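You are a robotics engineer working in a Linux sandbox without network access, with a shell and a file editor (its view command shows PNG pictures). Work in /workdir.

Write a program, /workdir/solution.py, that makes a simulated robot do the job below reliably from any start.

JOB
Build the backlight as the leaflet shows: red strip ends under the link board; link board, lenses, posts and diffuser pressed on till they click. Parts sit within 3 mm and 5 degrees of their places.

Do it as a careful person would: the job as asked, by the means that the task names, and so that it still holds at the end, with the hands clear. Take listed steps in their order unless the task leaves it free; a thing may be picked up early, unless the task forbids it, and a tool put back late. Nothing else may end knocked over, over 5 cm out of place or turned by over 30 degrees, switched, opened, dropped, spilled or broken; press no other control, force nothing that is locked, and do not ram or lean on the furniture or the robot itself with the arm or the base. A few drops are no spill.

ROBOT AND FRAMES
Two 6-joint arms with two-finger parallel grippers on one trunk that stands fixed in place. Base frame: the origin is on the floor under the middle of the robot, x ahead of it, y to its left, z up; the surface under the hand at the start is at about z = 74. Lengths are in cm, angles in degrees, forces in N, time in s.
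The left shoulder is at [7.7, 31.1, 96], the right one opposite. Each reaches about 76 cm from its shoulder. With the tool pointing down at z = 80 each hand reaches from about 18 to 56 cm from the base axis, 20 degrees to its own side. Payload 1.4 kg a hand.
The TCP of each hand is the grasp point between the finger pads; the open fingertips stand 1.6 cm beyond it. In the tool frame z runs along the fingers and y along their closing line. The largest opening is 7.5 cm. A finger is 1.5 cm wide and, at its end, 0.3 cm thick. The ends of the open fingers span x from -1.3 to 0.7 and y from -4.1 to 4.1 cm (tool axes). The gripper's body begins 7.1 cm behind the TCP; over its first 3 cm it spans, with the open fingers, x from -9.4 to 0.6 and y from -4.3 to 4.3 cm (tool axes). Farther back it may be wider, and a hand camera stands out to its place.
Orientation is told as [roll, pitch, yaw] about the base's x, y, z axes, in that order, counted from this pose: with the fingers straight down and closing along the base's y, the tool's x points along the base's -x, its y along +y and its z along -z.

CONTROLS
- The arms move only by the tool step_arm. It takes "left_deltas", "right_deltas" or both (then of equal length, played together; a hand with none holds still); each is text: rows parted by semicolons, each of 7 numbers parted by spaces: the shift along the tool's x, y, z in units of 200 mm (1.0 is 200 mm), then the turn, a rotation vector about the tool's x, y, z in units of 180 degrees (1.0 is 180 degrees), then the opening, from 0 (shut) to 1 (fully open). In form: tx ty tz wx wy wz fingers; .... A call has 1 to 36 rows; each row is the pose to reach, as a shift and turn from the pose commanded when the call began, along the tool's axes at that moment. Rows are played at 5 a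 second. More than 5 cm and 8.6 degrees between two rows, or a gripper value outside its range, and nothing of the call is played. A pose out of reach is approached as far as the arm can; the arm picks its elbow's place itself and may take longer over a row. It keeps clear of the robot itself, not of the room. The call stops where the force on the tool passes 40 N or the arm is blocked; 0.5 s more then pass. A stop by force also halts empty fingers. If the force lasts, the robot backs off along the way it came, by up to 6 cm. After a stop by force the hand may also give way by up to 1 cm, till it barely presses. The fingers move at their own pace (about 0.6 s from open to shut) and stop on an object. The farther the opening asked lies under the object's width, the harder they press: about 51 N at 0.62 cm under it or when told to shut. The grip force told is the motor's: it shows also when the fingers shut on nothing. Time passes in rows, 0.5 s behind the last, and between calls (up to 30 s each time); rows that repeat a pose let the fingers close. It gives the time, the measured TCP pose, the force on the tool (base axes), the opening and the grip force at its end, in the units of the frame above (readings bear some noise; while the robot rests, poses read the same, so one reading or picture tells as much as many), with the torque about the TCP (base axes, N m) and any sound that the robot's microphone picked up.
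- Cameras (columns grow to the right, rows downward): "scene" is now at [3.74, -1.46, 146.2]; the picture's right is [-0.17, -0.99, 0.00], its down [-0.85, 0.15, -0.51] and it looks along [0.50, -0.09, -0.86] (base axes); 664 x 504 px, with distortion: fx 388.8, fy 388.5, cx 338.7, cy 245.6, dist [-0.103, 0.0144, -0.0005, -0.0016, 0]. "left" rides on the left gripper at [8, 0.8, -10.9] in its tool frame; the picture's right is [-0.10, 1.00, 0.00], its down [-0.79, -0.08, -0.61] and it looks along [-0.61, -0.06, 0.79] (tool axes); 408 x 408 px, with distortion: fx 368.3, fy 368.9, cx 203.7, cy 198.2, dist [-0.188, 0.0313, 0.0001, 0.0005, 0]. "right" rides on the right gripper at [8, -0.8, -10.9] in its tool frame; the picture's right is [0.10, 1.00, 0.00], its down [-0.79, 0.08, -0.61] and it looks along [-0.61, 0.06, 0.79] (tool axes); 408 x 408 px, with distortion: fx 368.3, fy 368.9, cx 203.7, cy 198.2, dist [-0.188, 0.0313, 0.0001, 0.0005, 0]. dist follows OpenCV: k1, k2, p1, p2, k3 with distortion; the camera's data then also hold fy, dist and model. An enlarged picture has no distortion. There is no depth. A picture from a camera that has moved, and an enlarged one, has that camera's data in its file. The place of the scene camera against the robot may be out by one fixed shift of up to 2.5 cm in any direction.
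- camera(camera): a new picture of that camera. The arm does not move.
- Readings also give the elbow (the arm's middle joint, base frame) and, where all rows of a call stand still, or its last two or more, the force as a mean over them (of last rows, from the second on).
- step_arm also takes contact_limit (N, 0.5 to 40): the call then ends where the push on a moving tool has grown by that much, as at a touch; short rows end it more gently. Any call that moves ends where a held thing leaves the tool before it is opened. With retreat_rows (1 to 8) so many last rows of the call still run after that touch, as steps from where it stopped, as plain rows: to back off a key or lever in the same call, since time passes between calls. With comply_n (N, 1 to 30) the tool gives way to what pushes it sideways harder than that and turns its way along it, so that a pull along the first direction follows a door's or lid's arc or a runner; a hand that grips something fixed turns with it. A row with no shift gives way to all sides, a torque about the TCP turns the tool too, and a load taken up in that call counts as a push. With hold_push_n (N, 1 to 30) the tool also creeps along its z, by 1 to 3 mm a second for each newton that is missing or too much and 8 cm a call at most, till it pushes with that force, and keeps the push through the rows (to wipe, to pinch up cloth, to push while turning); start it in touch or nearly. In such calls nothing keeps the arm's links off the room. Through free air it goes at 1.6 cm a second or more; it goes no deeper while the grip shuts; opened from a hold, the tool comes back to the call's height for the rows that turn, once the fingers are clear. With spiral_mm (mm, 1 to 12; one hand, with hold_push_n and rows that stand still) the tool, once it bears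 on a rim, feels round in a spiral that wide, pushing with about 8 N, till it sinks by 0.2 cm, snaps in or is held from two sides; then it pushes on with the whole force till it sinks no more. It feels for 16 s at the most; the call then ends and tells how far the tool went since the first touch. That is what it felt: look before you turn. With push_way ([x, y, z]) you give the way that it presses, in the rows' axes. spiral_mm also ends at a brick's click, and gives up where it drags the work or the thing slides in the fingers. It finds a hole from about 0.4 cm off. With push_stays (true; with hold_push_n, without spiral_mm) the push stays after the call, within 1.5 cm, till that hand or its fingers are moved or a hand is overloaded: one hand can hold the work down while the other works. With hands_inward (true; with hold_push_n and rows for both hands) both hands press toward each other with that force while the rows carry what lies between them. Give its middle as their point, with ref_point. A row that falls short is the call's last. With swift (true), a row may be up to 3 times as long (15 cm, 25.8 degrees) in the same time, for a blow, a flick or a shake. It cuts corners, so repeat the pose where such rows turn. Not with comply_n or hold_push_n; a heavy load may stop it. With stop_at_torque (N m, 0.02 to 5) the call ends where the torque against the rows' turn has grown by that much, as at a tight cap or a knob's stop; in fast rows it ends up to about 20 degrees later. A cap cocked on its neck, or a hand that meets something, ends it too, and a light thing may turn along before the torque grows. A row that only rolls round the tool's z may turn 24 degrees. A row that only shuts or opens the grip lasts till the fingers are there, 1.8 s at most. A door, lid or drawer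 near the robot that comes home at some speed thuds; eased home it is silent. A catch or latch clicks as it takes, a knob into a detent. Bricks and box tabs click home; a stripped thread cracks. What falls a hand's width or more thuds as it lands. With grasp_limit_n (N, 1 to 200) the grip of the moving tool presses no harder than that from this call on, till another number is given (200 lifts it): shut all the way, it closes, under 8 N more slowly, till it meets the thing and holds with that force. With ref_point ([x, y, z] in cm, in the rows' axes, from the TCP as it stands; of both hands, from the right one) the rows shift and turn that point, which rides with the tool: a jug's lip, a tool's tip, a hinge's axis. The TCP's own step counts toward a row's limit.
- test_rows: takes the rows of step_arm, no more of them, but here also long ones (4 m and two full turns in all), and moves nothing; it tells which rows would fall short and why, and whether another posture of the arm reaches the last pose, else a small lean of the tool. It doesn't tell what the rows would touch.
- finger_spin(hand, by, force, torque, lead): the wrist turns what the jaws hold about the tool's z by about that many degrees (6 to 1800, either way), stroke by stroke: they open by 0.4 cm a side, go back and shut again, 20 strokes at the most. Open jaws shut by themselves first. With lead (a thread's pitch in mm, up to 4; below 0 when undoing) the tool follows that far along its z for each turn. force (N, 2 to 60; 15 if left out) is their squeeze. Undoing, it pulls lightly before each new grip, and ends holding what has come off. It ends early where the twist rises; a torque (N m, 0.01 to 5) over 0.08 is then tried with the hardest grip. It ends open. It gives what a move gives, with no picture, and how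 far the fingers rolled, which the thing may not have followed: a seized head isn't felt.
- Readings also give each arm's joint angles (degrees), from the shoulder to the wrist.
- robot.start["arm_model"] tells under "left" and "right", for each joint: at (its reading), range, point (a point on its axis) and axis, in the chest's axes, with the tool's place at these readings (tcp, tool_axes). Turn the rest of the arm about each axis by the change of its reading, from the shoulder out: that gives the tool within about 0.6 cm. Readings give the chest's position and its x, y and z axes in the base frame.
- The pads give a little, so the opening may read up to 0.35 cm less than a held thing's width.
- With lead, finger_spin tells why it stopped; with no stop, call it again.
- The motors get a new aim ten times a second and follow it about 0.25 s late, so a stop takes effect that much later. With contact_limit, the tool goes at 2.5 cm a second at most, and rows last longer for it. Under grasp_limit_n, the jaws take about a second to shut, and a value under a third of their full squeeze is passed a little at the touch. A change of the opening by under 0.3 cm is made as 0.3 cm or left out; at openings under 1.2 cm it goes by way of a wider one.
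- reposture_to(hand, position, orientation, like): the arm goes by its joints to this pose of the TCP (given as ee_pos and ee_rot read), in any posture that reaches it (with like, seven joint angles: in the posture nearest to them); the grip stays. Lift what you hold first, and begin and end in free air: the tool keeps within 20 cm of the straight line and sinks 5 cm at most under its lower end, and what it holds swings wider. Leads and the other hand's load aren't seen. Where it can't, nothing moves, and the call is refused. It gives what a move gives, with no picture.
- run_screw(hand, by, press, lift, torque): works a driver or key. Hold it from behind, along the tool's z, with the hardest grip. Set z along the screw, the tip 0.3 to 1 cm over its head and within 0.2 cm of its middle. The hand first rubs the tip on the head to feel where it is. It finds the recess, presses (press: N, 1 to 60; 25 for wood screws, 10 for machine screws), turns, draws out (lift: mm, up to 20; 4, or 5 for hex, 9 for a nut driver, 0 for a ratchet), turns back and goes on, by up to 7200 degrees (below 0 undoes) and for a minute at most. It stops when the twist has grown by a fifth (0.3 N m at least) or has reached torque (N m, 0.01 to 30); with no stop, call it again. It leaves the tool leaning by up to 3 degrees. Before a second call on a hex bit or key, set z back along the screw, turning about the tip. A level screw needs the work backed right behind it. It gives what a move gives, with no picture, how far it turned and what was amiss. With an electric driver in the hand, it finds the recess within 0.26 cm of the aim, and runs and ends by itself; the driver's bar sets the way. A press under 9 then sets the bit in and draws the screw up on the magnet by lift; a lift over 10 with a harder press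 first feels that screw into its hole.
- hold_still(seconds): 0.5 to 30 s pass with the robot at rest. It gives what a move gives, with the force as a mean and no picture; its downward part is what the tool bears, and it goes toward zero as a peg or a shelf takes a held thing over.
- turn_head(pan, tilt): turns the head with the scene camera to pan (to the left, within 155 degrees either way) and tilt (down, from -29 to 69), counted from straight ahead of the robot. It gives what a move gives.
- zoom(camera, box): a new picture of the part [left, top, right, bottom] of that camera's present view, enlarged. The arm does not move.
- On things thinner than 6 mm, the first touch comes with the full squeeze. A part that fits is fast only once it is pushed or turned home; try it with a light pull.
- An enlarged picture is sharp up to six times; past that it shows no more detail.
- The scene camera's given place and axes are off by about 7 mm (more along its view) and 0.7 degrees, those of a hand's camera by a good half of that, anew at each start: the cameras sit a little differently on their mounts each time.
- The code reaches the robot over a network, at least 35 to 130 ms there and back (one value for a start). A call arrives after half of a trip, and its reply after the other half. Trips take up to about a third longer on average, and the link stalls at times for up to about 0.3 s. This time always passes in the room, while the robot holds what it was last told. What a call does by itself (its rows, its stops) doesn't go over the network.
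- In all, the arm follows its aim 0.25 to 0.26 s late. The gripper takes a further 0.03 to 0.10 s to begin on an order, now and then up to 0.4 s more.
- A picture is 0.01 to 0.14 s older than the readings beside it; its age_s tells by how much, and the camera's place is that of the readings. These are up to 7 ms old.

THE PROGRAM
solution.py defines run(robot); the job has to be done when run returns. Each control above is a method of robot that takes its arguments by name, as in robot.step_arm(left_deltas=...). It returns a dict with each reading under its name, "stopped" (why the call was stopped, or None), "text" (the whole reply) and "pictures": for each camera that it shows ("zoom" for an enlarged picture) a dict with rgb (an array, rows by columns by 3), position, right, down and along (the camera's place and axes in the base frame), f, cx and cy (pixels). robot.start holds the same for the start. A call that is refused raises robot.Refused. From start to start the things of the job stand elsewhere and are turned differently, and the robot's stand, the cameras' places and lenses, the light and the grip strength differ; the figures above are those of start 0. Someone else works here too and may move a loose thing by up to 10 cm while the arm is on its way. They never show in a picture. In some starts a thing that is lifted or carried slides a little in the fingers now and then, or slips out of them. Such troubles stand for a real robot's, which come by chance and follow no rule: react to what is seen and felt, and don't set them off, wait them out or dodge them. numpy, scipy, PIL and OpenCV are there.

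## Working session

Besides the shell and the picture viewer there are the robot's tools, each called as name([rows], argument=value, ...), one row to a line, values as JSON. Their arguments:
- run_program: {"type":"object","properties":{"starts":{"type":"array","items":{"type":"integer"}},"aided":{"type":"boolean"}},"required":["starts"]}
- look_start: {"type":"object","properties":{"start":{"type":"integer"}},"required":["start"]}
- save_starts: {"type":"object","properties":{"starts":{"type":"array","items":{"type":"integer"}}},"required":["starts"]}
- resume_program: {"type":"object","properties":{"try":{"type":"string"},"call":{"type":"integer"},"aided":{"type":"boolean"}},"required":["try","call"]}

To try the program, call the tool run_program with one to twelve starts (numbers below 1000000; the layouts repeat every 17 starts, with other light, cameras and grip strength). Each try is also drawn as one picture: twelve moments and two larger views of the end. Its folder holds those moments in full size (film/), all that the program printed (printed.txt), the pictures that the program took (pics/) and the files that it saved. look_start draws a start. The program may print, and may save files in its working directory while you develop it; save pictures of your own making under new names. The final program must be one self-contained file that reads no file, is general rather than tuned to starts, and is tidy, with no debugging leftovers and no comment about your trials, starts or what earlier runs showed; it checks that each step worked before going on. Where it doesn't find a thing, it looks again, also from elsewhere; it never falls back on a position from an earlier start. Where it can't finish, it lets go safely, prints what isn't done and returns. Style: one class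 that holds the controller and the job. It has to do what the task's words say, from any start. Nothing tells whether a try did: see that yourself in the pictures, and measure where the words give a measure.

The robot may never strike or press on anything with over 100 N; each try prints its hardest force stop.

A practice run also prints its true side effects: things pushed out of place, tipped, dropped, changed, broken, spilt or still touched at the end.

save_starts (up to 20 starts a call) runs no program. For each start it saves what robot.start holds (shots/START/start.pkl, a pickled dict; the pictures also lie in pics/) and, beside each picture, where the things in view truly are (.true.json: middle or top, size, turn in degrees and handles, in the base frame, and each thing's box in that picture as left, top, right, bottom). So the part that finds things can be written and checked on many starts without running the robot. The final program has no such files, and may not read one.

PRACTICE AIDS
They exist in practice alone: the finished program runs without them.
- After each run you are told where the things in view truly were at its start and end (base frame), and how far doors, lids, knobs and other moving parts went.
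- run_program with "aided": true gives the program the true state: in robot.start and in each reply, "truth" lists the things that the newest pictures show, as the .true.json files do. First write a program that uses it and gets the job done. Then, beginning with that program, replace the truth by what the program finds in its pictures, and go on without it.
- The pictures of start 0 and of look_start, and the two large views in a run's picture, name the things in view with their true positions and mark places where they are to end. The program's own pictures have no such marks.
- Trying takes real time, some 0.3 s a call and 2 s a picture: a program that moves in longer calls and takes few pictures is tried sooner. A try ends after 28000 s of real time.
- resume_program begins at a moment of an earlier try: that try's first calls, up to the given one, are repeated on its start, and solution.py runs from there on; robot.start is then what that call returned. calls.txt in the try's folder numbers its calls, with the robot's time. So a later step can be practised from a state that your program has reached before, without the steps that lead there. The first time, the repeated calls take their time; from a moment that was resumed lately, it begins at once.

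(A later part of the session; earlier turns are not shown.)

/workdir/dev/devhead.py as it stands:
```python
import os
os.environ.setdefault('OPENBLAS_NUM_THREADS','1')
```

```bash
cd /workdir; wc -l src/* dev/*.py; cat dev/mk.sh
```

```text
   454 src/p1_geom.py
   217 src/p2_models.py
   285 src/p3_base.py
   142 src/p4_find.py
    86 src/p5_handle.py
     9 dev/a1.py
    37 dev/a2.py
    13 dev/a3.py
    20 dev/a4.py
    47 dev/a5.py
    46 dev/a6.py
    17 dev/a7.py
    18 dev/a8.py
    17 dev/a9.py
    21 dev/b1.py
    12 dev/b2.py
    31 dev/b3.py
    12 dev/c1.py
    20 dev/c2.py
     8 dev/c3.py
    10 dev/d1.py
    25 dev/d2.py
    22 dev/d3.py
     2 dev/devhead.py
    53 dev/devlib.py
    26 dev/e1.py
    27 dev/e2.py
    72 dev/e3.py
    28 dev/e4.py
    34 dev/e5.py
    47 dev/e6.py
    17 dev/e7.py
    51 dev/fitpar.py
    18 dev/k0.py
    17 dev/kin0.py
    32 dev/lib0.py
    52 dev/lib1.py
    52 dev/models.py
    22 dev/mont.py
    23 dev/off.py
     8 dev/pv.py
    21 dev/t1.py
    32 dev/t2.py
    23 dev/t3.py
    14 dev/t4.py
    28 dev/t5.py
    42 dev/v0.py
  2310 total
#!/bin/bash
cd /workdir; cat dev/devhead.py src/p[0-9]*.py dev/devlib.py "${@/#/dev/}" > solution.py; python3 -m py_compile solution.py
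```

```bash
cd /workdir; cat src/p1_geom.py
```

```text
"""Builds the backlight of the leaflet with two soft arms and three cameras.

Lengths are in cm, angles in degrees, forces in N; a pose is a 4 x 4 matrix.
"""
import itertools
from types import SimpleNamespace as Record

import cv2
import numpy as np
from scipy.spatial.transform import Rotation

cv2.setNumThreads(1)

# ---------------------------------------------------------------- geometry

X, Y, Z = np.eye(3)
DOWN = np.diag([-1.0, 1.0, -1.0])


def spin(vector):
    """Rotation matrix of a rotation vector in degrees."""
    return cv2.Rodrigues(np.radians(np.asarray(vector, float)))[0]


def spin_of(matrix):
    return Rotation.from_matrix(matrix[:3, :3]).as_rotvec(degrees=True)


def pose(place=(0, 0, 0), axes=np.eye(3)):
    matrix = np.eye(4)
    matrix[:3, :3], matrix[:3, 3] = axes, place
    return matrix


def inverse(matrix):
    return pose(-matrix[:3, 3] @ matrix[:3, :3], matrix[:3, :3].T)


def carry(matrix, points):
    return np.asarray(points, float) @ matrix[:3, :3].T + matrix[:3, 3]


def nudged(matrix, twist):
    """The pose shifted, and turned about its own origin, along its parent's axes."""
    return pose(matrix[:3, 3] + twist[:3], spin(twist[3:]) @ matrix[:3, :3])


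def shifted(matrix, shift):
    return pose(matrix[:3, 3] + shift, matrix[:3, :3])


def norm(vectors):
    return np.linalg.norm(vectors, axis=-1)


def unit(vectors):
    return vectors / (norm(vectors)[..., None] + 1e-12)


def angle(a, b):
    return np.degrees(np.arccos(np.clip(unit(a) @ unit(b), -1, 1)))


def heading(vector):
    return np.degrees(np.arctan2(vector[1], vector[0]))


def swing(a, b):
    """The smallest rotation that takes direction a to direction b."""
    return spin(unit(np.cross(a, b) + 1e-9 * X) * angle(a, b))


def twist_columns(axes, origin, point):
    """Shift of a point and turn, for one degree about each of the axes (rows)."""
    return np.hstack([np.radians(np.cross(axes, point - origin)), axes]).T


# ---------------------------------------------------------------- the arms

SIDE = {"left": -1, "right": 1}
JOINT_LOW = np.array([-148, -88, 17, -88, 2, -118.0])
JOINT_HIGH = np.array([173, 118, 175, 88, 178, 118.0])
UPPER_ARM, FOREARM, WRIST, HAND = 26.4, np.array([24.5, 0, 6]), 7.4, np.array([-4.4, 0, -16.63])


def shoulder(hand):
    return np.array([6.0, -30.0 * SIDE[hand], 96.0])


def linkage(hand, joints):
    """A point on each joint's axis, the axes, and the tool's pose."""
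    side = SIDE[hand]
    base = spin(side * joints[0] * Z)
    upper = base @ spin(joints[1] * Y)
    fore = upper @ spin((joints[2] - 90) * Y)
    wrist = fore @ spin((joints[3] - 90) * Y)
    tool = wrist @ spin(side * (90 - joints[4]) * X) @ spin(-side * joints[5] * Z)
    points = np.cumsum([shoulder(hand), 2 * base[:, 0], UPPER_ARM * upper[:, 2], fore @ FOREARM,
                        -WRIST * wrist[:, 2], np.zeros(3)], axis=0)
    axes = np.array([side * Z, base[:, 1], base[:, 1], base[:, 1], -side * wrist[:, 0], -side * tool[:, 2]])
    return points, axes, pose(points[-1] + tool @ HAND, tool @ DOWN)


def forward(hand, joints):
    return linkage(hand, joints)[2]


def solve_joints(hand, tools):
    """Joint angles for one tool pose or many; out of reach the elbow comes out under its limit."""
    side = SIDE[hand]
    axes = tools[..., :3, :3] @ DOWN
    x, y, z = np.moveaxis(tools[..., :3, 3] - axes @ HAND - shoulder(hand), -1, 0)
    azimuth = np.arctan2(y, x)
    cos, sin = np.cos(azimuth)[..., None], np.sin(azimuth)[..., None]
    ahead = cos * axes[..., 0, :] + sin * axes[..., 1, :]
    across = cos * axes[..., 1, :] - sin * axes[..., 0, :]
    pitch = np.arctan2(ahead[..., 2], axes[..., 2, 2])
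    lean = -np.arcsin(np.clip(across[..., 2], -1, 1))
    roll = np.arctan2(across[..., 0], across[..., 1])
    out, up = np.hypot(x, y) - 2 + WRIST * np.sin(pitch), z + WRIST * np.cos(pitch)
    fore = norm(FOREARM)
    bend = np.arccos(np.clip((out ** 2 + up ** 2 - UPPER_ARM ** 2 - fore ** 2) / (2 * UPPER_ARM * fore), -1, 1))
    second = np.arctan2(out, up) - np.arctan2(fore * np.sin(bend), UPPER_ARM + fore * np.cos(bend))
    third = bend + np.arctan2(FOREARM[2], FOREARM[0])
    return np.degrees(np.stack([side * azimuth, second, third, pitch + np.pi - second - third,
                                np.pi / 2 - side * lean, -side * roll], axis=-1))


def joint_margin(joints):
    return np.minimum(joints - JOINT_LOW, JOINT_HIGH - joints).min(axis=-1)


def weight_torques(hand, joints):
    """Rough torque of the arm's own weight about each joint, in N m."""
    points, axes, tool = linkage(hand, joints)
    middles = [*(points[1:4] + points[2:5]) / 2, tool[:3, 3] - 11 * tool[:3, 2]]
    torques = np.zeros(6)
    for middle, mass, joints_above in zip(middles, (1.5, 1.0, 0.4, 0.8), (2, 3, 4, 6)):
        arms = np.cross(middle - points[:joints_above], -Z)
        torques[:joints_above] += 0.0981 * mass * (arms * axes[:joints_above]).sum(axis=1)
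    return torques


# ---------------------------------------------------------------- shapes

# How the logarithm of red, green and blue grows outward across a solid's outline.
ANY, DARK, BLACK, LIGHT = (0, 0, 0), (0.58, 0.58, 0.58), (-0.1, 0.4, 0.9), (-0.9, -0.4, 0)
YELLOW, RED, GREEN = (-0.5, -0.3, 0.8), (-0.8, 0.5, 0.3), (0.7, -0.7, 0.3)


def solid(lower, upper, shade=None, creases=False, shortest=0.0, step=0.3):
    """A convex body between two rings of corners, with sample points on its edges.

    Without a shade it only hides what lies behind it.
    """
    lower, upper = np.array(lower, float), np.array(upper, float)
    count = len(lower)
    middle = (lower.mean(axis=0) + upper.mean(axis=0)) / 2
    next_lower, next_upper = np.roll(lower, -1, axis=0), np.roll(upper, -1, axis=0)
    normals = unit(np.vstack([np.cross(next_upper - lower, upper - next_lower)]
                             + [np.cross(ring[1] - ring[0], ring[2] - ring[1]) for ring in (lower, upper)]))
    anchors = np.vstack([lower, lower[0], upper[0]])
    normals *= np.sign(((anchors - middle) * normals).sum(axis=1))[:, None]
    rows = []
    for i in range(count if shade else 0):
        for a, b, face, sharp in ((lower[i], next_lower[i], count, creases),
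                                  (upper[i], next_upper[i], count + 1, creases),
                                  (lower[i], upper[i], (i - 1) % count, creases and count == 4)):
            length = norm(b - a)
            pieces = int(length / step + 0.987) if length > shortest else 0
            for k in range(pieces):
                rows.append([*(a + (b - a) * (k + 0.5) / pieces), *((b - a) / length),
                             *normals[i], *normals[face], *shade, sharp])
    corners = np.vstack([lower, upper])
    return Record(edges=np.array(rows).reshape(-1, 16), normals=normals, offsets=(corners @ normals.T).max(axis=0),
                  corners=corners, middle=middle, radius=norm(corners - middle).max())


def box(xs, ys, zs, *style, **options):
    rings = [[(xs[i], ys[j], z) for i, j in ((0, 0), (1, 0), (1, 1), (0, 1))] for z in zs]
    return solid(*rings, *style, **options)


def cone(x, y, zs, radii, *style, sides=14, **options):
    turns = np.arange(sides) * 2 * np.pi / sides
    rings = [np.c_[x + r * np.cos(turns), y + r * np.sin(turns), np.full(sides, z)] for z, r in zip(zs, radii)]
    return solid(*rings, *style, **options)


def span(middle, half):
    return middle - half, middle + half


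def shape(solids):
    return Record(solids=solids, edges=np.vstack([s.edges for s in solids]),
                  corners=np.vstack([s.corners for s in solids]))


def hidden_by(body, eye, points):
    """Which points the solids of a shape hide from the eye (all in the shape's frame)."""
    sights = eye - points
    lengths = norm(sights)
    sights = sights / lengths[:, None]
    hidden = np.zeros(len(points), bool)
    for piece in body.solids:
        near = np.flatnonzero(norm(np.cross(piece.middle - points, sights)) < piece.radius)
        if not len(near):
            continue
        room = piece.offsets - 0.012 - points[near] @ piece.normals.T
        rate = sights[near] @ piece.normals.T
        rate[abs(rate) < 1e-9] = 1e-9
        enter = np.where(rate < 0, room / rate, 0).max(axis=1)
        leave = np.where(rate > 0, room / rate, lengths[near, None]).min(axis=1)
        hidden[near] |= leave > np.maximum(enter, 0)
    return hidden


# ---------------------------------------------------------------- pictures

def prepare(picture):
    """A picture with its lens data, and the logarithm of its colours for finding edges."""
    axes = np.array([picture["right"], picture["down"], picture["along"]], float).T
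    u, _, v = np.linalg.svd(axes)
    rgb = np.asarray(picture["rgb"], np.float32)
    smooth = cv2.GaussianBlur(rgb, (0, 0), 0.6) + 40
    return Record(rgb=rgb, smooth=smooth, tone=np.log(smooth), told=pose(picture["position"], u @ v),
                  focal=np.array([picture["f"], picture.get("fy", picture["f"])]),
                  centre=np.array([picture["cx"], picture["cy"]]), size=np.array(rgb.shape[1::-1]),
                  dist=np.array(picture.get("dist", np.zeros(5)), float))


def project(picture, points):
    """Pixels of points given in the camera's frame."""
    flat = np.clip(points[..., :2] / np.maximum(points[..., 2:], 0.1), -1.2, 1.2)
    x, y = flat[..., 0], flat[..., 1]
    k1, k2, p1, p2, _ = picture.dist
    r2 = x * x + y * y
    gain = 1 + k1 * r2 + k2 * r2 * r2
    bent = np.stack([x * gain + 2 * p1 * x * y + p2 * (r2 + 2 * x * x),
                     y * gain + p1 * (r2 + 2 * y * y) + 2 * p2 * x * y], axis=-1)
    return bent * picture.focal + picture.centre


def sight_line(picture, pixel):
    """The direction, in the camera's frame, in which a pixel looks."""
    ray = np.r_[(pixel - picture.centre) / picture.focal, 1]
    for _ in range(5):
        ray[:2] += (pixel - project(picture, ray)) / picture.focal
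    return ray


def inside(picture, pixels, border=3):
    return ((pixels > border) & (pixels < picture.size - 1 - border)).all(axis=-1)


def paint(mask, picture, body, where, swell=0):
    """Marks the pixels that a shape covers; where is its pose in the camera's frame."""
    for piece in body.solids:
        corners = carry(where, piece.corners)
        hull = cv2.convexHull(np.rint(project(picture, corners)).astype(np.int32))
        if corners[:, 2].max() > 0:
            cv2.fillConvexPoly(mask, hull, 1)
            cv2.polylines(mask, [hull], True, 1, 2 * int(swell) + 1)
    return mask


def disc(diameter):
    return cv2.getStructuringElement(cv2.MORPH_ELLIPSE, (int(diameter) | 1,) * 2)


def sample(image, pixels):
    return cv2.remap(image, pixels.astype(np.float32), None, cv2.INTER_LINEAR, borderMode=cv2.BORDER_REPLICATE)


def outline(picture, camera, body, where, screens=(), border=3):
    """The visible edge points of a shape: pixels, outward normals, shades, and their motion per twist."""
    eye = carry(inverse(where), camera[:3, 3])
    edges = body.edges
    sight = unit(eye - edges[:, :3])
    first, second = (sight * edges[:, 6:9]).sum(axis=1), (sight * edges[:, 9:12]).sum(axis=1)
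    rim = (first > 0) != (second > 0)
    index = np.flatnonzero(rim | ((np.minimum(first, second) > 0.2) & (edges[:, 15] > 0)))
    view = inverse(camera)
    index = index[inside(picture, project(picture, carry(view @ where, edges[index, :3])), border)]
    for screen, place in [(body, where), *screens]:
        back = inverse(place)
        index = index[~hidden_by(screen, carry(back, camera[:3, 3]), carry(back @ where, edges[index, :3]))]
    edges, rim = edges[index], rim[index]
    points = carry(where, edges[:, :3])
    pixels = project(picture, carry(view, points))
    slope = np.stack([project(picture, carry(view, points + 0.01 * axis)) - pixels for axis in (X, Y, Z)], -1) * 100
    tangent = unit(np.einsum("nij,nj->ni", slope, edges[:, 3:6] @ where[:3, :3].T))
    normal = tangent[:, ::-1] * (1, -1)
    outward = np.einsum("nij,nj->ni", slope, (edges[:, 6:9] + edges[:, 9:12]) @ where[:3, :3].T)
    normal *= np.where((normal * outward).sum(axis=1) < 0, -1, 1)[:, None]
    turning = np.radians(np.cross((points - where[:3, 3])[:, None], slope))
    return Record(index=index, pixels=pixels, normal=normal, rim=rim, shade=edges[:, 12:15] * rim[:, None],
                  motion=np.concatenate([slope, turning], axis=2))


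def rough_match(picture, line, spread):
    """Best twist on a lattice over the likely ones, and the spread that the lattice leaves."""
    pick = np.unique(np.linspace(0, len(line.pixels) - 1, 140).astype(int))
    pixels, normal, shade, motion = line.pixels[pick], line.normal[pick], line.shade[pick], line.motion[pick]
    root = np.linalg.cholesky(spread + 1e-10 * np.eye(6))
    power, ways = np.linalg.eigh(root.T @ np.einsum("nij,nik->jk", motion, motion) @ root / len(pick))
    reach, ways = np.sqrt(np.maximum(power, 1e-9)), root @ ways
    step = 1.5
    while np.prod(2 * (3 * reach / step + 0.3).astype(int) + 1.0) > 14000:
        step *= 1.15
    counts = (3 * reach / step + 0.3).astype(int)
    lattice = np.stack(np.meshgrid(*[np.arange(-n, n + 1) * step / r for n, r in zip(counts, reach)]), -1).reshape(-1, 6)
    lattice = lattice[norm(lattice) < 3.3]
    twists = lattice @ ways.T
    spots = pixels.astype(np.float32) + (twists @ motion.reshape(-1, 6).T).astype(np.float32).reshape(len(twists), -1, 2)
    cell = max(1.0, 0.6 * step)
    low = np.clip(spots.min(axis=(0, 1)), 0, picture.size - 2) - cell
    cells = ((np.clip(spots.max(axis=(0, 1)), 1, picture.size) - low) / cell).astype(int) + 3
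    cell, cells = (cell, cells) if cells.prod() < 20000 else (2 * cell, cells // 2 + 2)
    grid = low + cell * np.stack(np.meshgrid(np.arange(cells[0]), np.arange(cells[1])), -1)
    (left, top), (right, bottom) = np.maximum(low - 2 * step, 0).astype(int), (grid[-1, -1] + 2 * step).astype(int)
    smooth = sample(cv2.GaussianBlur(picture.tone[top:bottom, left:right], (0, 0), 0.5 * step), grid - (left, top))
    down, right = (g.reshape(-1, 3) * max(step, 2.5) / cell for g in np.gradient(smooth, axis=(0, 1)))
    nx, ny = normal.astype(np.float32).T[:, :, None]
    signed = np.hstack([shade * nx, shade * ny]).astype(np.float32) @ np.hstack([right, down]).T
    tensor = np.stack([right * right, 2 * right * down, down * down]).sum(axis=2)
    response = np.where(shade.any(axis=1)[:, None], signed, np.sqrt(abs(np.hstack([nx * nx, nx * ny, ny * ny]) @ tensor)))
    response = np.clip(response, -0.05, None)
    response /= abs(response) + 0.15
    response[:, ~inside(picture, grid).ravel()] = 0.1
    at = np.clip((spots - low.astype(np.float32)) / cell + 0.5, 0, cells - 1).astype(np.int32)
    score = response[np.arange(len(pick)), at[..., 1] * cells[0] + at[..., 0]].mean(axis=1)
    best = np.argmax(score - 0.004 * (lattice ** 2).sum(axis=1))
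    return twists[best], (ways * np.minimum(1, 0.55 * step / reach) ** 2) @ ways.T, step


def edge_offsets(picture, line, width):
    """How far outward of each outline point its edge lies, and how clear that edge is."""
    steps = np.arange(-5, 5.1, 0.5)
    profile = sample(picture.smooth, line.pixels[:, None] + steps[:, None] * line.normal[:, None])
    profile /= profile.mean(axis=1, keepdims=True)
    change, steps = profile[:, 2:] - profile[:, :-2], steps[1:-1]
    response = np.where(line.shade.any(axis=1)[:, None], (change * line.shade[:, None]).sum(axis=2), norm(change))
    before, middle, after = response[:, :-2], response[:, 1:-1], response[:, 2:]
    merit = np.where((middle >= before) & (middle > after), np.sqrt(np.maximum(middle, 0)), 0)
    merit *= np.exp(-0.5 * (steps[1:-1] / width) ** 2)
    at = np.arange(len(merit)), merit.argmax(axis=1)
    bend = np.minimum(before[at] + after[at] - 2 * middle[at], -1e-6)
    offsets = steps[1:-1][at[1]] + 0.5 * np.clip(0.5 * (before[at] - after[at]) / bend, -0.5, 0.5)
    return offsets, np.clip((middle[at] - 0.012) / 0.04, 0, 1) * (merit[at] > 0)


def match(picture, camera, body, where, spread, screens=()):
    """Lays a shape on the edges in a picture, starting from a pose with a given spread.

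    Gives the twist to the best pose, the information that the picture holds
    about it, and the share of the outline that found an edge.
    """
    twist, left = np.zeros(6), spread
    for _ in range(4):
        line = outline(picture, camera, body, nudged(where, twist), screens)
        if len(line.pixels) < 8:
            return None
        change, left, step = rough_match(picture, line, left)
        twist = twist + change
        if step < 1.6:
            break
    prior = np.linalg.inv(spread + 1e-10 * np.eye(6))
    for width in (2.5, 1.8, 1.3, 1.0):
        line = outline(picture, camera, body, nudged(where, twist), screens)
        if len(line.pixels) < 8:
            return None
        offsets, clear = edge_offsets(picture, line, width)
        # The seventh unknown is how much blur swells the whole outline.
        rows = np.c_[np.einsum("ni,nij->nj", line.normal, line.motion), line.rim]
        misses = offsets
        for _ in range(3):
            weights = clear / (1 + (misses / (0.5 * width)) ** 2) * min(2.0, 200 / len(rows))
            normal_matrix, pull = rows.T @ (rows * weights[:, None]), rows.T @ (weights * offsets)
            normal_matrix[6, 6] += 1 / 0.35 ** 2
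            change = np.linalg.solve(normal_matrix + np.pad(prior, (0, 1)), pull - np.r_[prior @ twist, 0])
            misses = offsets - rows @ change
        twist = twist + change[:6]
    information = normal_matrix[:6, :6] - np.outer(normal_matrix[6, :6], normal_matrix[6, :6]) / normal_matrix[6, 6]
    found = clear * (abs(misses) < 1.0) * (abs(offsets) < 1.8)
    return Record(twist=twist, information=information, pull=(information + prior) @ twist, share=found.mean(),
                  count=len(found), surprise=twist @ prior @ twist, found=found, line=line)


def balanced(picture):
    """A picture's colours, scaled so that the blue table always looks the same."""
    red, green, blue = picture.rgb[::4, ::4].reshape(-1, 3).T
    table = (blue > 1.22 * green) & (green > 1.3 * red) & (blue > 70)
    if table.mean() < 0.04:
        return picture.rgb
    colour = np.median([red[table], green[table], blue[table]], axis=1)
    return picture.rgb * np.float32(110 / colour[1] * ((0.64, 1, 1.39) / (colour / colour[1])) ** 0.6)


def from_above(pictures, camera, low, high, cell=0.1):
    """Pictures of one camera, redrawn as if it looked straight down: a plan of the table between two corners."""
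    axes = np.diag([1.0, -1.0, -1.0])
    size = np.ceil((np.array(high) - low) / cell).astype(int)
    spots = np.dstack(np.broadcast_arrays(low[0] + cell * np.arange(size[0]), high[1] - cell * np.arange(size[1])[:, None], TABLE))
    rays = carry(inverse(camera), spots[::4, ::4])
    knots = np.dstack(np.meshgrid(np.arange(size[0]), np.arange(size[1]))) / 4
    rgb, total = np.zeros((*size[::-1], 3), np.float32), np.zeros(size[::-1], np.float32)
    for picture in pictures:
        pixels = sample(project(picture, rays).astype(np.float32), knots)
        weight = np.clip(np.minimum(pixels, picture.size - 1 - pixels).min(axis=-1), 0, 30).astype(np.float32)
        weight[-4:] = weight[:, -4:] = 0
        rgb += sample(balanced(picture), pixels) * weight[..., None]
        total += weight
    x, y, z = camera[:3, 3]
    plan = prepare({"rgb": rgb / np.maximum(total, 1e-6)[..., None], "position": (x, y, z), "right": X, "down": -Y,
                    "along": -Z, "f": (z - TABLE) / cell, "cx": (x - low[0]) / cell, "cy": (high[1] - y) / cell})
    plan.turned, plan.spots, plan.seen, plan.cell = pose(axes=camera[:3, :3].T @ axes), spots, total > 0, cell
    return plan


def colours(rgb):
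    """Masks of the colours that tell the things apart, in a balanced picture."""
    red, green, blue = np.moveaxis(cv2.GaussianBlur(rgb, (0, 0), 0.8) + 1, -1, 0)
    warm, cool = red / green, blue / green
    plain = (abs(warm - 0.95) < 0.2) & (abs(cool - 1.04) < 0.13)
    return {"blue": (cool > 1.24) & (warm < 0.8), "plain": plain, "light": (red > 100) & (cool < 1.17),
            "white": plain & (green > 180), "dark": (green > 8) & (green < 90) & (cool < 1.2) & (abs(warm - 1) < 0.25),
            "red": warm > 2, "green": (warm < 0.75) & (cool < 0.9), "wood": (warm > 1.04) & (warm < 1.5) & (cool < 0.8)}


def pattern_peaks(masks, cell, pattern, step, count):
    """The best places of a pattern of coloured rectangles in a plan: score, pixel and yaw."""
    reach = max(np.hypot(max(map(abs, xs)), max(map(abs, ys))) for _, boxes in pattern for xs, ys in boxes) + 1.5
    coarse = max(1, round(reach / 40 / cell))
    half = int(reach / cell / coarse)
    xs, ys = np.meshgrid(*[np.arange(-half, half + 1) * cell * coarse] * 2)
    layers = [cv2.blur(masks[colour].astype(np.float32), (coarse, coarse), anchor=(0, 0))[::coarse, ::coarse]
              for colour, _ in pattern]
    best, yaws = np.full(layers[0].shape, -1, np.float32), np.zeros(layers[0].shape)
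    for yaw in np.arange(0, 360 if pattern[-1][0] == "red" else 180, step):
        along, across, _ = np.moveaxis(np.dstack([xs, -ys, 0 * xs]) @ spin(yaw * Z), -1, 0)
        score = 0
        for layer, (_, boxes) in zip(layers, pattern):
            out = np.min([np.maximum(np.maximum(a - along, along - b), np.maximum(c - across, across - d))
                          for (a, b), (c, d) in boxes], axis=0)
            core, ring = np.clip(0.5 - out / cell / coarse, 0, 1), (out > 0.5) & (out < 1.5)
            score = score + cv2.filter2D(layer, -1, np.float32(core / core.sum() - 0.8 * ring / ring.sum()) / len(pattern),
                                         borderType=cv2.BORDER_CONSTANT)
        yaws[score > best] = yaw
        best = np.maximum(best, score)
    for _ in range(count):
        _, score, _, spot = cv2.minMaxLoc(best)
        yield score, (np.array(spot) + 0.5) * coarse - 0.5, yaws[spot[::-1]]
        cv2.circle(best, spot, int(2.5 / cell / coarse), -1, -1)
```

```bash
cd /workdir; cat src/p2_models.py
```

```text
# ---------------------------------------------------------------- the parts
# Every part has its origin under its middle. The pan's socket is at its -x
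# end and its label on its -y side; a strip's red end is at its -x end.

TABLE = 74.0
PAN_FLOOR, PAN_TOP, RIB_TOP, SOCKET_TOP = 0.42, 3.2, 1.08, 1.8
RIB_Y, SOCKET_X, SOCKET_Y = 4.21, -10.83, 1.7
STRIP_PINS, POST_PINS, LEDS = (-8.51, 7.02), (-5.01, 1.8, 8.62), (-5.97, -0.77, 4.42, 9.61)
STRIP_TOP = 0.18
FINGER_TIP = 1.6
PAD = np.array([(0.66, FINGER_TIP), (-0.5, FINGER_TIP), (-2.43, -0.8), (0.68, -0.8)])


def frame_sides(length, width, thickness):
    for side in (1, -1):
        yield span(0, length / 2), (side * (width / 2 - thickness), side * width / 2)
        yield (side * (length / 2 - thickness), side * length / 2), span(0, width / 2)


def hole(x, y, z, radius):
    return cone(x, y, span(z, 0.001), (radius, radius), DARK, shortest=0.05)


def pan_shape():
    solids = [box(span(SOCKET_X, 0.75), span(0, 2.45), (PAN_FLOOR, SOCKET_TOP), DARK)]
    for xs, ys in frame_sides(27, 17, 0.26):
        wall = box(xs, ys, (PAN_FLOOR, PAN_TOP - 0.01), DARK, shortest=5, step=0.7)
        wall.edges = wall.edges[(abs(wall.edges[:, :3]) < (13.49, 8.49, 1)).all(axis=1)]
        solids += [wall, box(xs, ys, (PAN_TOP - 0.01, PAN_TOP), LIGHT, shortest=5, step=0.7)]
    for side in (1, -1):
        solids.append(box((-11.6, 11.2), span(side * RIB_Y, 0.55), (PAN_FLOOR, RIB_TOP)))
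        solids.append(cone(SOCKET_X, side * SOCKET_Y, (SOCKET_TOP, SOCKET_TOP + 0.35), (0.245, 0.245), YELLOW))
        solids += [cone(x, side * RIB_Y, (RIB_TOP, RIB_TOP + 0.4), (0.2, 0.19), YELLOW) for x in STRIP_PINS]
    return shape(solids + [cone(x, 0, (PAN_FLOOR, PAN_FLOOR + 0.4), (0.255, 0.255), DARK) for x in POST_PINS])


def strip_shape():
    return shape([box(span(0, 11.5), span(0, 0.9), (0, STRIP_TOP), LIGHT, shortest=1, step=0.45),
                  box((-11.4, -10.12), span(0, 0.77), (STRIP_TOP, 0.7), RED)]
                 + [hole(x, 0, STRIP_TOP, 0.26) for x in STRIP_PINS]
                 + [cone(x, 0, (STRIP_TOP, STRIP_TOP + 0.11), (0.275, 0.275), YELLOW) for x in LEDS])


def board_shape():
    return shape([box(span(0, 0.8), span(0, 5.1), (0, 0.3), GREEN, shortest=1)]
                 + [box(span(0, 0.75), span(y, 0.86), (0.3, 1.1), LIGHT, creases=True) for y in (-4.18, 0, 4.18)]
                 + [hole(0, y, 0.3, 0.29) for y in (-SOCKET_Y, SOCKET_Y)])


def lens_shape():
    return shape([cone(0, 0, (0, 0.82), (0.9, 0.9), ANY, creases=True, sides=32),
                  cone(0, 0, (0.82, 1.05), (0.87, 0.5), sides=12)])


def post_shape():
    return shape([cone(0, 0, (0, 1.22), (0.65, 0.65), LIGHT, sides=24, step=0.15),
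                  cone(0, 0, (1.22, 2.7), (0.45, 0.16), LIGHT, step=0.15)])


def diffuser_shape():
    return shape([box(span(0, 12.74), span(0, 7.74), (1.09, 1.1), LIGHT, step=0.7), box(span(0, 13), span(0, 8), (0.9, 1.09))]
                 + [box(xs, ys, (0, 2), DARK, shortest=5, step=0.7) for xs, ys in frame_sides(27.8, 17.8, 1.16)])


def finger_shape(side):
    """One finger, with the origin on the tool's z axis when it is shut."""
    def ring(z, back, thickness, front=0.67):
        return [(front, 0, z), (front, side * thickness, z), (back, side * 0.6 * thickness, z), (back, 0, z)]
    end = solid(ring(-0.8, -2.43, 0.68), ring(FINGER_TIP, -0.5, 0.27), DARK, step=0.12)
    end.edges = end.edges[end.edges[:, 2] > -0.7]
    return shape([end, solid(ring(-7.5, -8, 3.7, 0.75), ring(-0.7, -2.5, 0.75, 0.75))])


RACK = [(span(-9.6, 0.6), span(0, 5)), (span(9.6, 0.6), span(0, 5)), (span(0, 9), span(0, 0.4))]
SHAPES = {"pan": pan_shape(), "strip": strip_shape(), "board": board_shape(), "lens": lens_shape(),
          "post": post_shape(), "diffuser": diffuser_shape(),
          "mat": shape([box(span(0, 12.5), span(0, 7.5), (0, 0.6), BLACK, shortest=5, step=0.7)]),
          "rack": shape([box(*bar, (0, top), YELLOW, shortest=1.3, step=0.45) for bar, top in zip(RACK, (1.2, 1.2, 0.4))])}
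COUNT = {"pan": 1, "diffuser": 1, "mat": 1, "rack": 1, "strip": 2, "board": 1, "lens": 8, "post": 3}
# The larger things as seen from above: at what height, and which colours fill which rectangles.
PATTERNS = {"pan": (2, [("light", [(span(0, 13.2), span(0, 8.2))])]),
            "diffuser": (1.3, [("white", [(span(0, 12.6), span(0, 7.6))])]),
            "mat": (0.6, [("dark", [(span(0, 12.5), span(0, 7.5))])]),
            "rack": (0.9, [("wood", RACK)]),
            "strip": (0.2, [("white", [((-10, 11.5), span(0, 0.8))]), ("red", [(span(-10.75, 0.6), span(0, 0.7))])]),
            "board": (0.3, [("green", [(span(y, 1.1), span(0, 0.7)) for y in (-2.1, 2.1)])])}
FINGERS = {side: finger_shape(side) for side in (1, -1)}
PALM = shape([box((-9.4, 1.2), span(0, 12), (-10, -6.3))])
PLATE = shape([box((-17, 16.2), span(0, 42), (88, 91))])


def seats():
    """The leaflet's steps: each part's kind and its place in the pan's frame."""
    steps = [("strip", (0, side * RIB_Y, RIB_TOP)) for side in (1, -1)] + [("board", (SOCKET_X, 0, SOCKET_TOP))]
    steps += [("lens", (x, side * RIB_Y, RIB_TOP + STRIP_TOP)) for side in (1, -1) for x in LEDS]
    steps += [("post", (x, 0, PAN_FLOOR)) for x in POST_PINS] + [("diffuser", (0, 0, PAN_TOP - 0.9))]
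    return [Record(kind=kind, local=pose(place), thing=None) for kind, place in steps]


def turns(step):
    return np.array([pose(axes=spin(degrees * Z)) for degrees in range(0, 360, step)])


SYMMETRY = {"strip": turns(360), "board": turns(180), "diffuser": turns(180), "lens": turns(15), "post": turns(15)}


# ---------------------------------------------------------------- heights and grasps

CELL, MAP_CORNER, MAP_SIZE = 0.2, np.array([0.0, -90.0]), np.array([480, 900])


def cell_of(points):
    return np.clip(np.rint((points[..., :2] - MAP_CORNER) / CELL).astype(int), 0, MAP_SIZE - 1)


def height_at(heights, points):
    cells = cell_of(points)
    return heights[cells[..., 0], cells[..., 1]]


def stamp(heights, body, where, margin=0.1):
    """Raises a map of heights to the top of a shape."""
    for piece in body.solids:
        corners = carry(where, piece.corners)
        low, high = cell_of(corners.min(axis=0) - margin), cell_of(corners.max(axis=0) + margin) + 1
        normals = piece.normals @ where[:3, :3].T
        spots = MAP_CORNER + CELL * np.moveaxis(np.mgrid[low[0]:high[0], low[1]:high[1]], 0, -1)
        room = piece.offsets + normals @ where[:3, 3] + margin * norm(normals[:, :2]) - spots @ normals[:, :2].T
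        rise = np.where(abs(normals[:, 2]) < 1e-6, 1e-6, normals[:, 2])
        top = np.minimum((room / rise)[..., rise > 0].min(axis=-1), corners[:, 2].max())
        patch = heights[low[0]:high[0], low[1]:high[1]]
        patch[:] = np.where(top >= (room / rise)[..., rise < 0].max(axis=-1), np.maximum(patch, top), patch)


def hand_points(opening, closed=None):
    """Points round a hand, with room to spare that grows away from the fingertips."""
    points = []
    for back in (0, 0.3, 0.7, 1.2, 1.8, 2.4, 3.3, 4.3, 5.5, 7, 8.7):
        spare = 0.1 * back
        outer = opening / 2 + np.interp(back, (0, 2.4, 8.7), (0.35, 0.85, 3.0)) + spare
        points += [(x, side * y, FINGER_TIP - back) for side in (1, -1)
                   for x in np.linspace(0.67 + spare, -0.5 - 0.8 * back - spare, 4)
                   for y in np.linspace((closed or opening) / 2 + 0.15, outer, 3)]
    points += itertools.product(np.linspace(-10, 1.2, 6), np.linspace(-5, 5, 6), (-6.6, -10.5))
    points += itertools.product(np.linspace(2, 9.8, 4), np.linspace(-2.8, 2.8, 4), (-9.2, -12.8))
    points += itertools.product(np.linspace(-10, 1.2, 3), np.linspace(-5, 5, 3), (-16, -22))
    return np.array(points)


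def clearance(heights, tools, points):
    """How far points that ride with each tool pose stay above the heights."""
    spots = points @ np.swapaxes(tools[..., :3, :3], -1, -2) + tools[..., None, :3, 3]
    return (spots[..., 2] - height_at(heights, spots)).min(axis=-1)


def leaning_pad(lean):
    """A tool that closes along y and leans about it, with the lowest part of its pads at the origin."""
    axes = spin(-lean * Y) @ DOWN
    mix = np.stack(np.meshgrid(np.linspace(0, 1, 41), np.linspace(0, 1, 41)), -1).reshape(-1, 2, 1)
    flat = ((PAD[0] + mix[:, 0] * (PAD[1] - PAD[0])) * (1 - mix[:, 1])
            + (PAD[3] + mix[:, 0] * (PAD[2] - PAD[3])) * mix[:, 1])
    spots = np.insert(flat, 1, 0, axis=1) @ axes.T
    lowest = spots[:, 2].min()
    return pose((-np.average(spots[:, 0], weights=np.maximum(lowest + 0.5 - spots[:, 2], 0)), 0, -lowest), axes)


LEANS = np.arange(-36, 49, 6)
LEANING_PADS = np.array([leaning_pad(lean) for lean in LEANS])


def handles(kind, where):
    """Where a part can be pinched: point, closing line, width, the range of the tips' depth under the point, cost."""
    axes = where[:3, :3]
    if kind in ("lens", "post"):
        radius, height = {"lens": (0.9, 0.82), "post": (0.65, 1.22)}[kind]
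        level = unit(np.cross(Z, axes[:, 2]) + 1e-6 * X) @ axes
        lines = [spin(degrees * Z) @ unit(level * (1, 1, 0) + 1e-6 * X) for degrees in range(0, 180, 15)]
        depth = height / 2 - 0.17 if abs(axes[2, 2]) > 0.7 else radius - 0.2
        return [(height / 2 * Z, line, 2 * radius, (depth - 0.22, depth), 0) for line in lines]
    if kind == "strip":
        return ([((x, 0, STRIP_TOP), Y, 1.8, (STRIP_TOP - 0.03, 0.55), abs(x + 0.75) / 3) for x in np.arange(-8.75, 8, 2)]
                + [((-10.7, 0, 0.35), Y, 1.8, (0.1, 0.5), 6)])
    if kind == "board":
        return [((0, y, 0.55), line, width, (0.15, 0.4), abs(y) + 2 * line[2])
                for y in (0, -4.18, 4.18) for line, width in ((X, 1.6), (Z, 1.1))]
    return ([((x, y, 2), Y, 1.16, (0.55, 0.75), abs(x) / 3) for x in (0, -4, 4, -8, 8) for y in (-8.32, 8.32)]
            + [((x, y, 2), X, 1.16, (0.55, 0.75), 2 + abs(y) / 3) for y in (0, -4, 4) for x in (-13.32, 13.32)])


def grasps(kind, where, heights, slant=8):
    """All tool poses that can pinch a part among the heights round it."""
    found = []
    for point, line, width, (least, depth), cost in handles(kind, where):
        line = where[:3, :3] @ line
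        if abs(line[2]) > np.sin(np.radians(slant)):
            continue
        up = unit(Z - line[2] * line)
        frames = [pose(carry(where, point) - depth * up, np.array([np.cross(way, up), way, up]).T) for way in (line, -line)]
        tools = np.concatenate([frame @ LEANING_PADS for frame in frames])
        taken = np.zeros(len(tools), bool)
        for extra, squeeze in ((1.4, 0), (0.8, 1), (0.45, 3)):
            rise = np.maximum(-clearance(heights, tools, hand_points(width + extra, width)), 0)
            for k in np.flatnonzero((rise <= depth - least) & ~taken):
                taken[k] = True
                found.append(Record(tool=shifted(tools[k], rise[k] * Z), width=width, opening=width + extra,
                                    cost=cost + squeeze + 3 * rise[k]))
    return found


def strain(hand, joints, tools):
    """A cost for each posture: infinite out of reach, high near a joint's limit or at a steep lean."""
    margin = joint_margin(joints)
    cost = (np.degrees(np.arccos(np.clip(-tools[..., 2, 2], -1, 1))) / 22) ** 2 + (joints[..., 5] / 90) ** 2
    cost += 12 / np.maximum(margin + 1, 0.1) + (np.maximum(joints[..., 0] - 50, 0) / 12) ** 2
    return np.where((margin > 1.5) & (joints[..., 0] < 75) & (SIDE[hand] * tools[..., 1, 3] < 24), cost, np.inf)
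```

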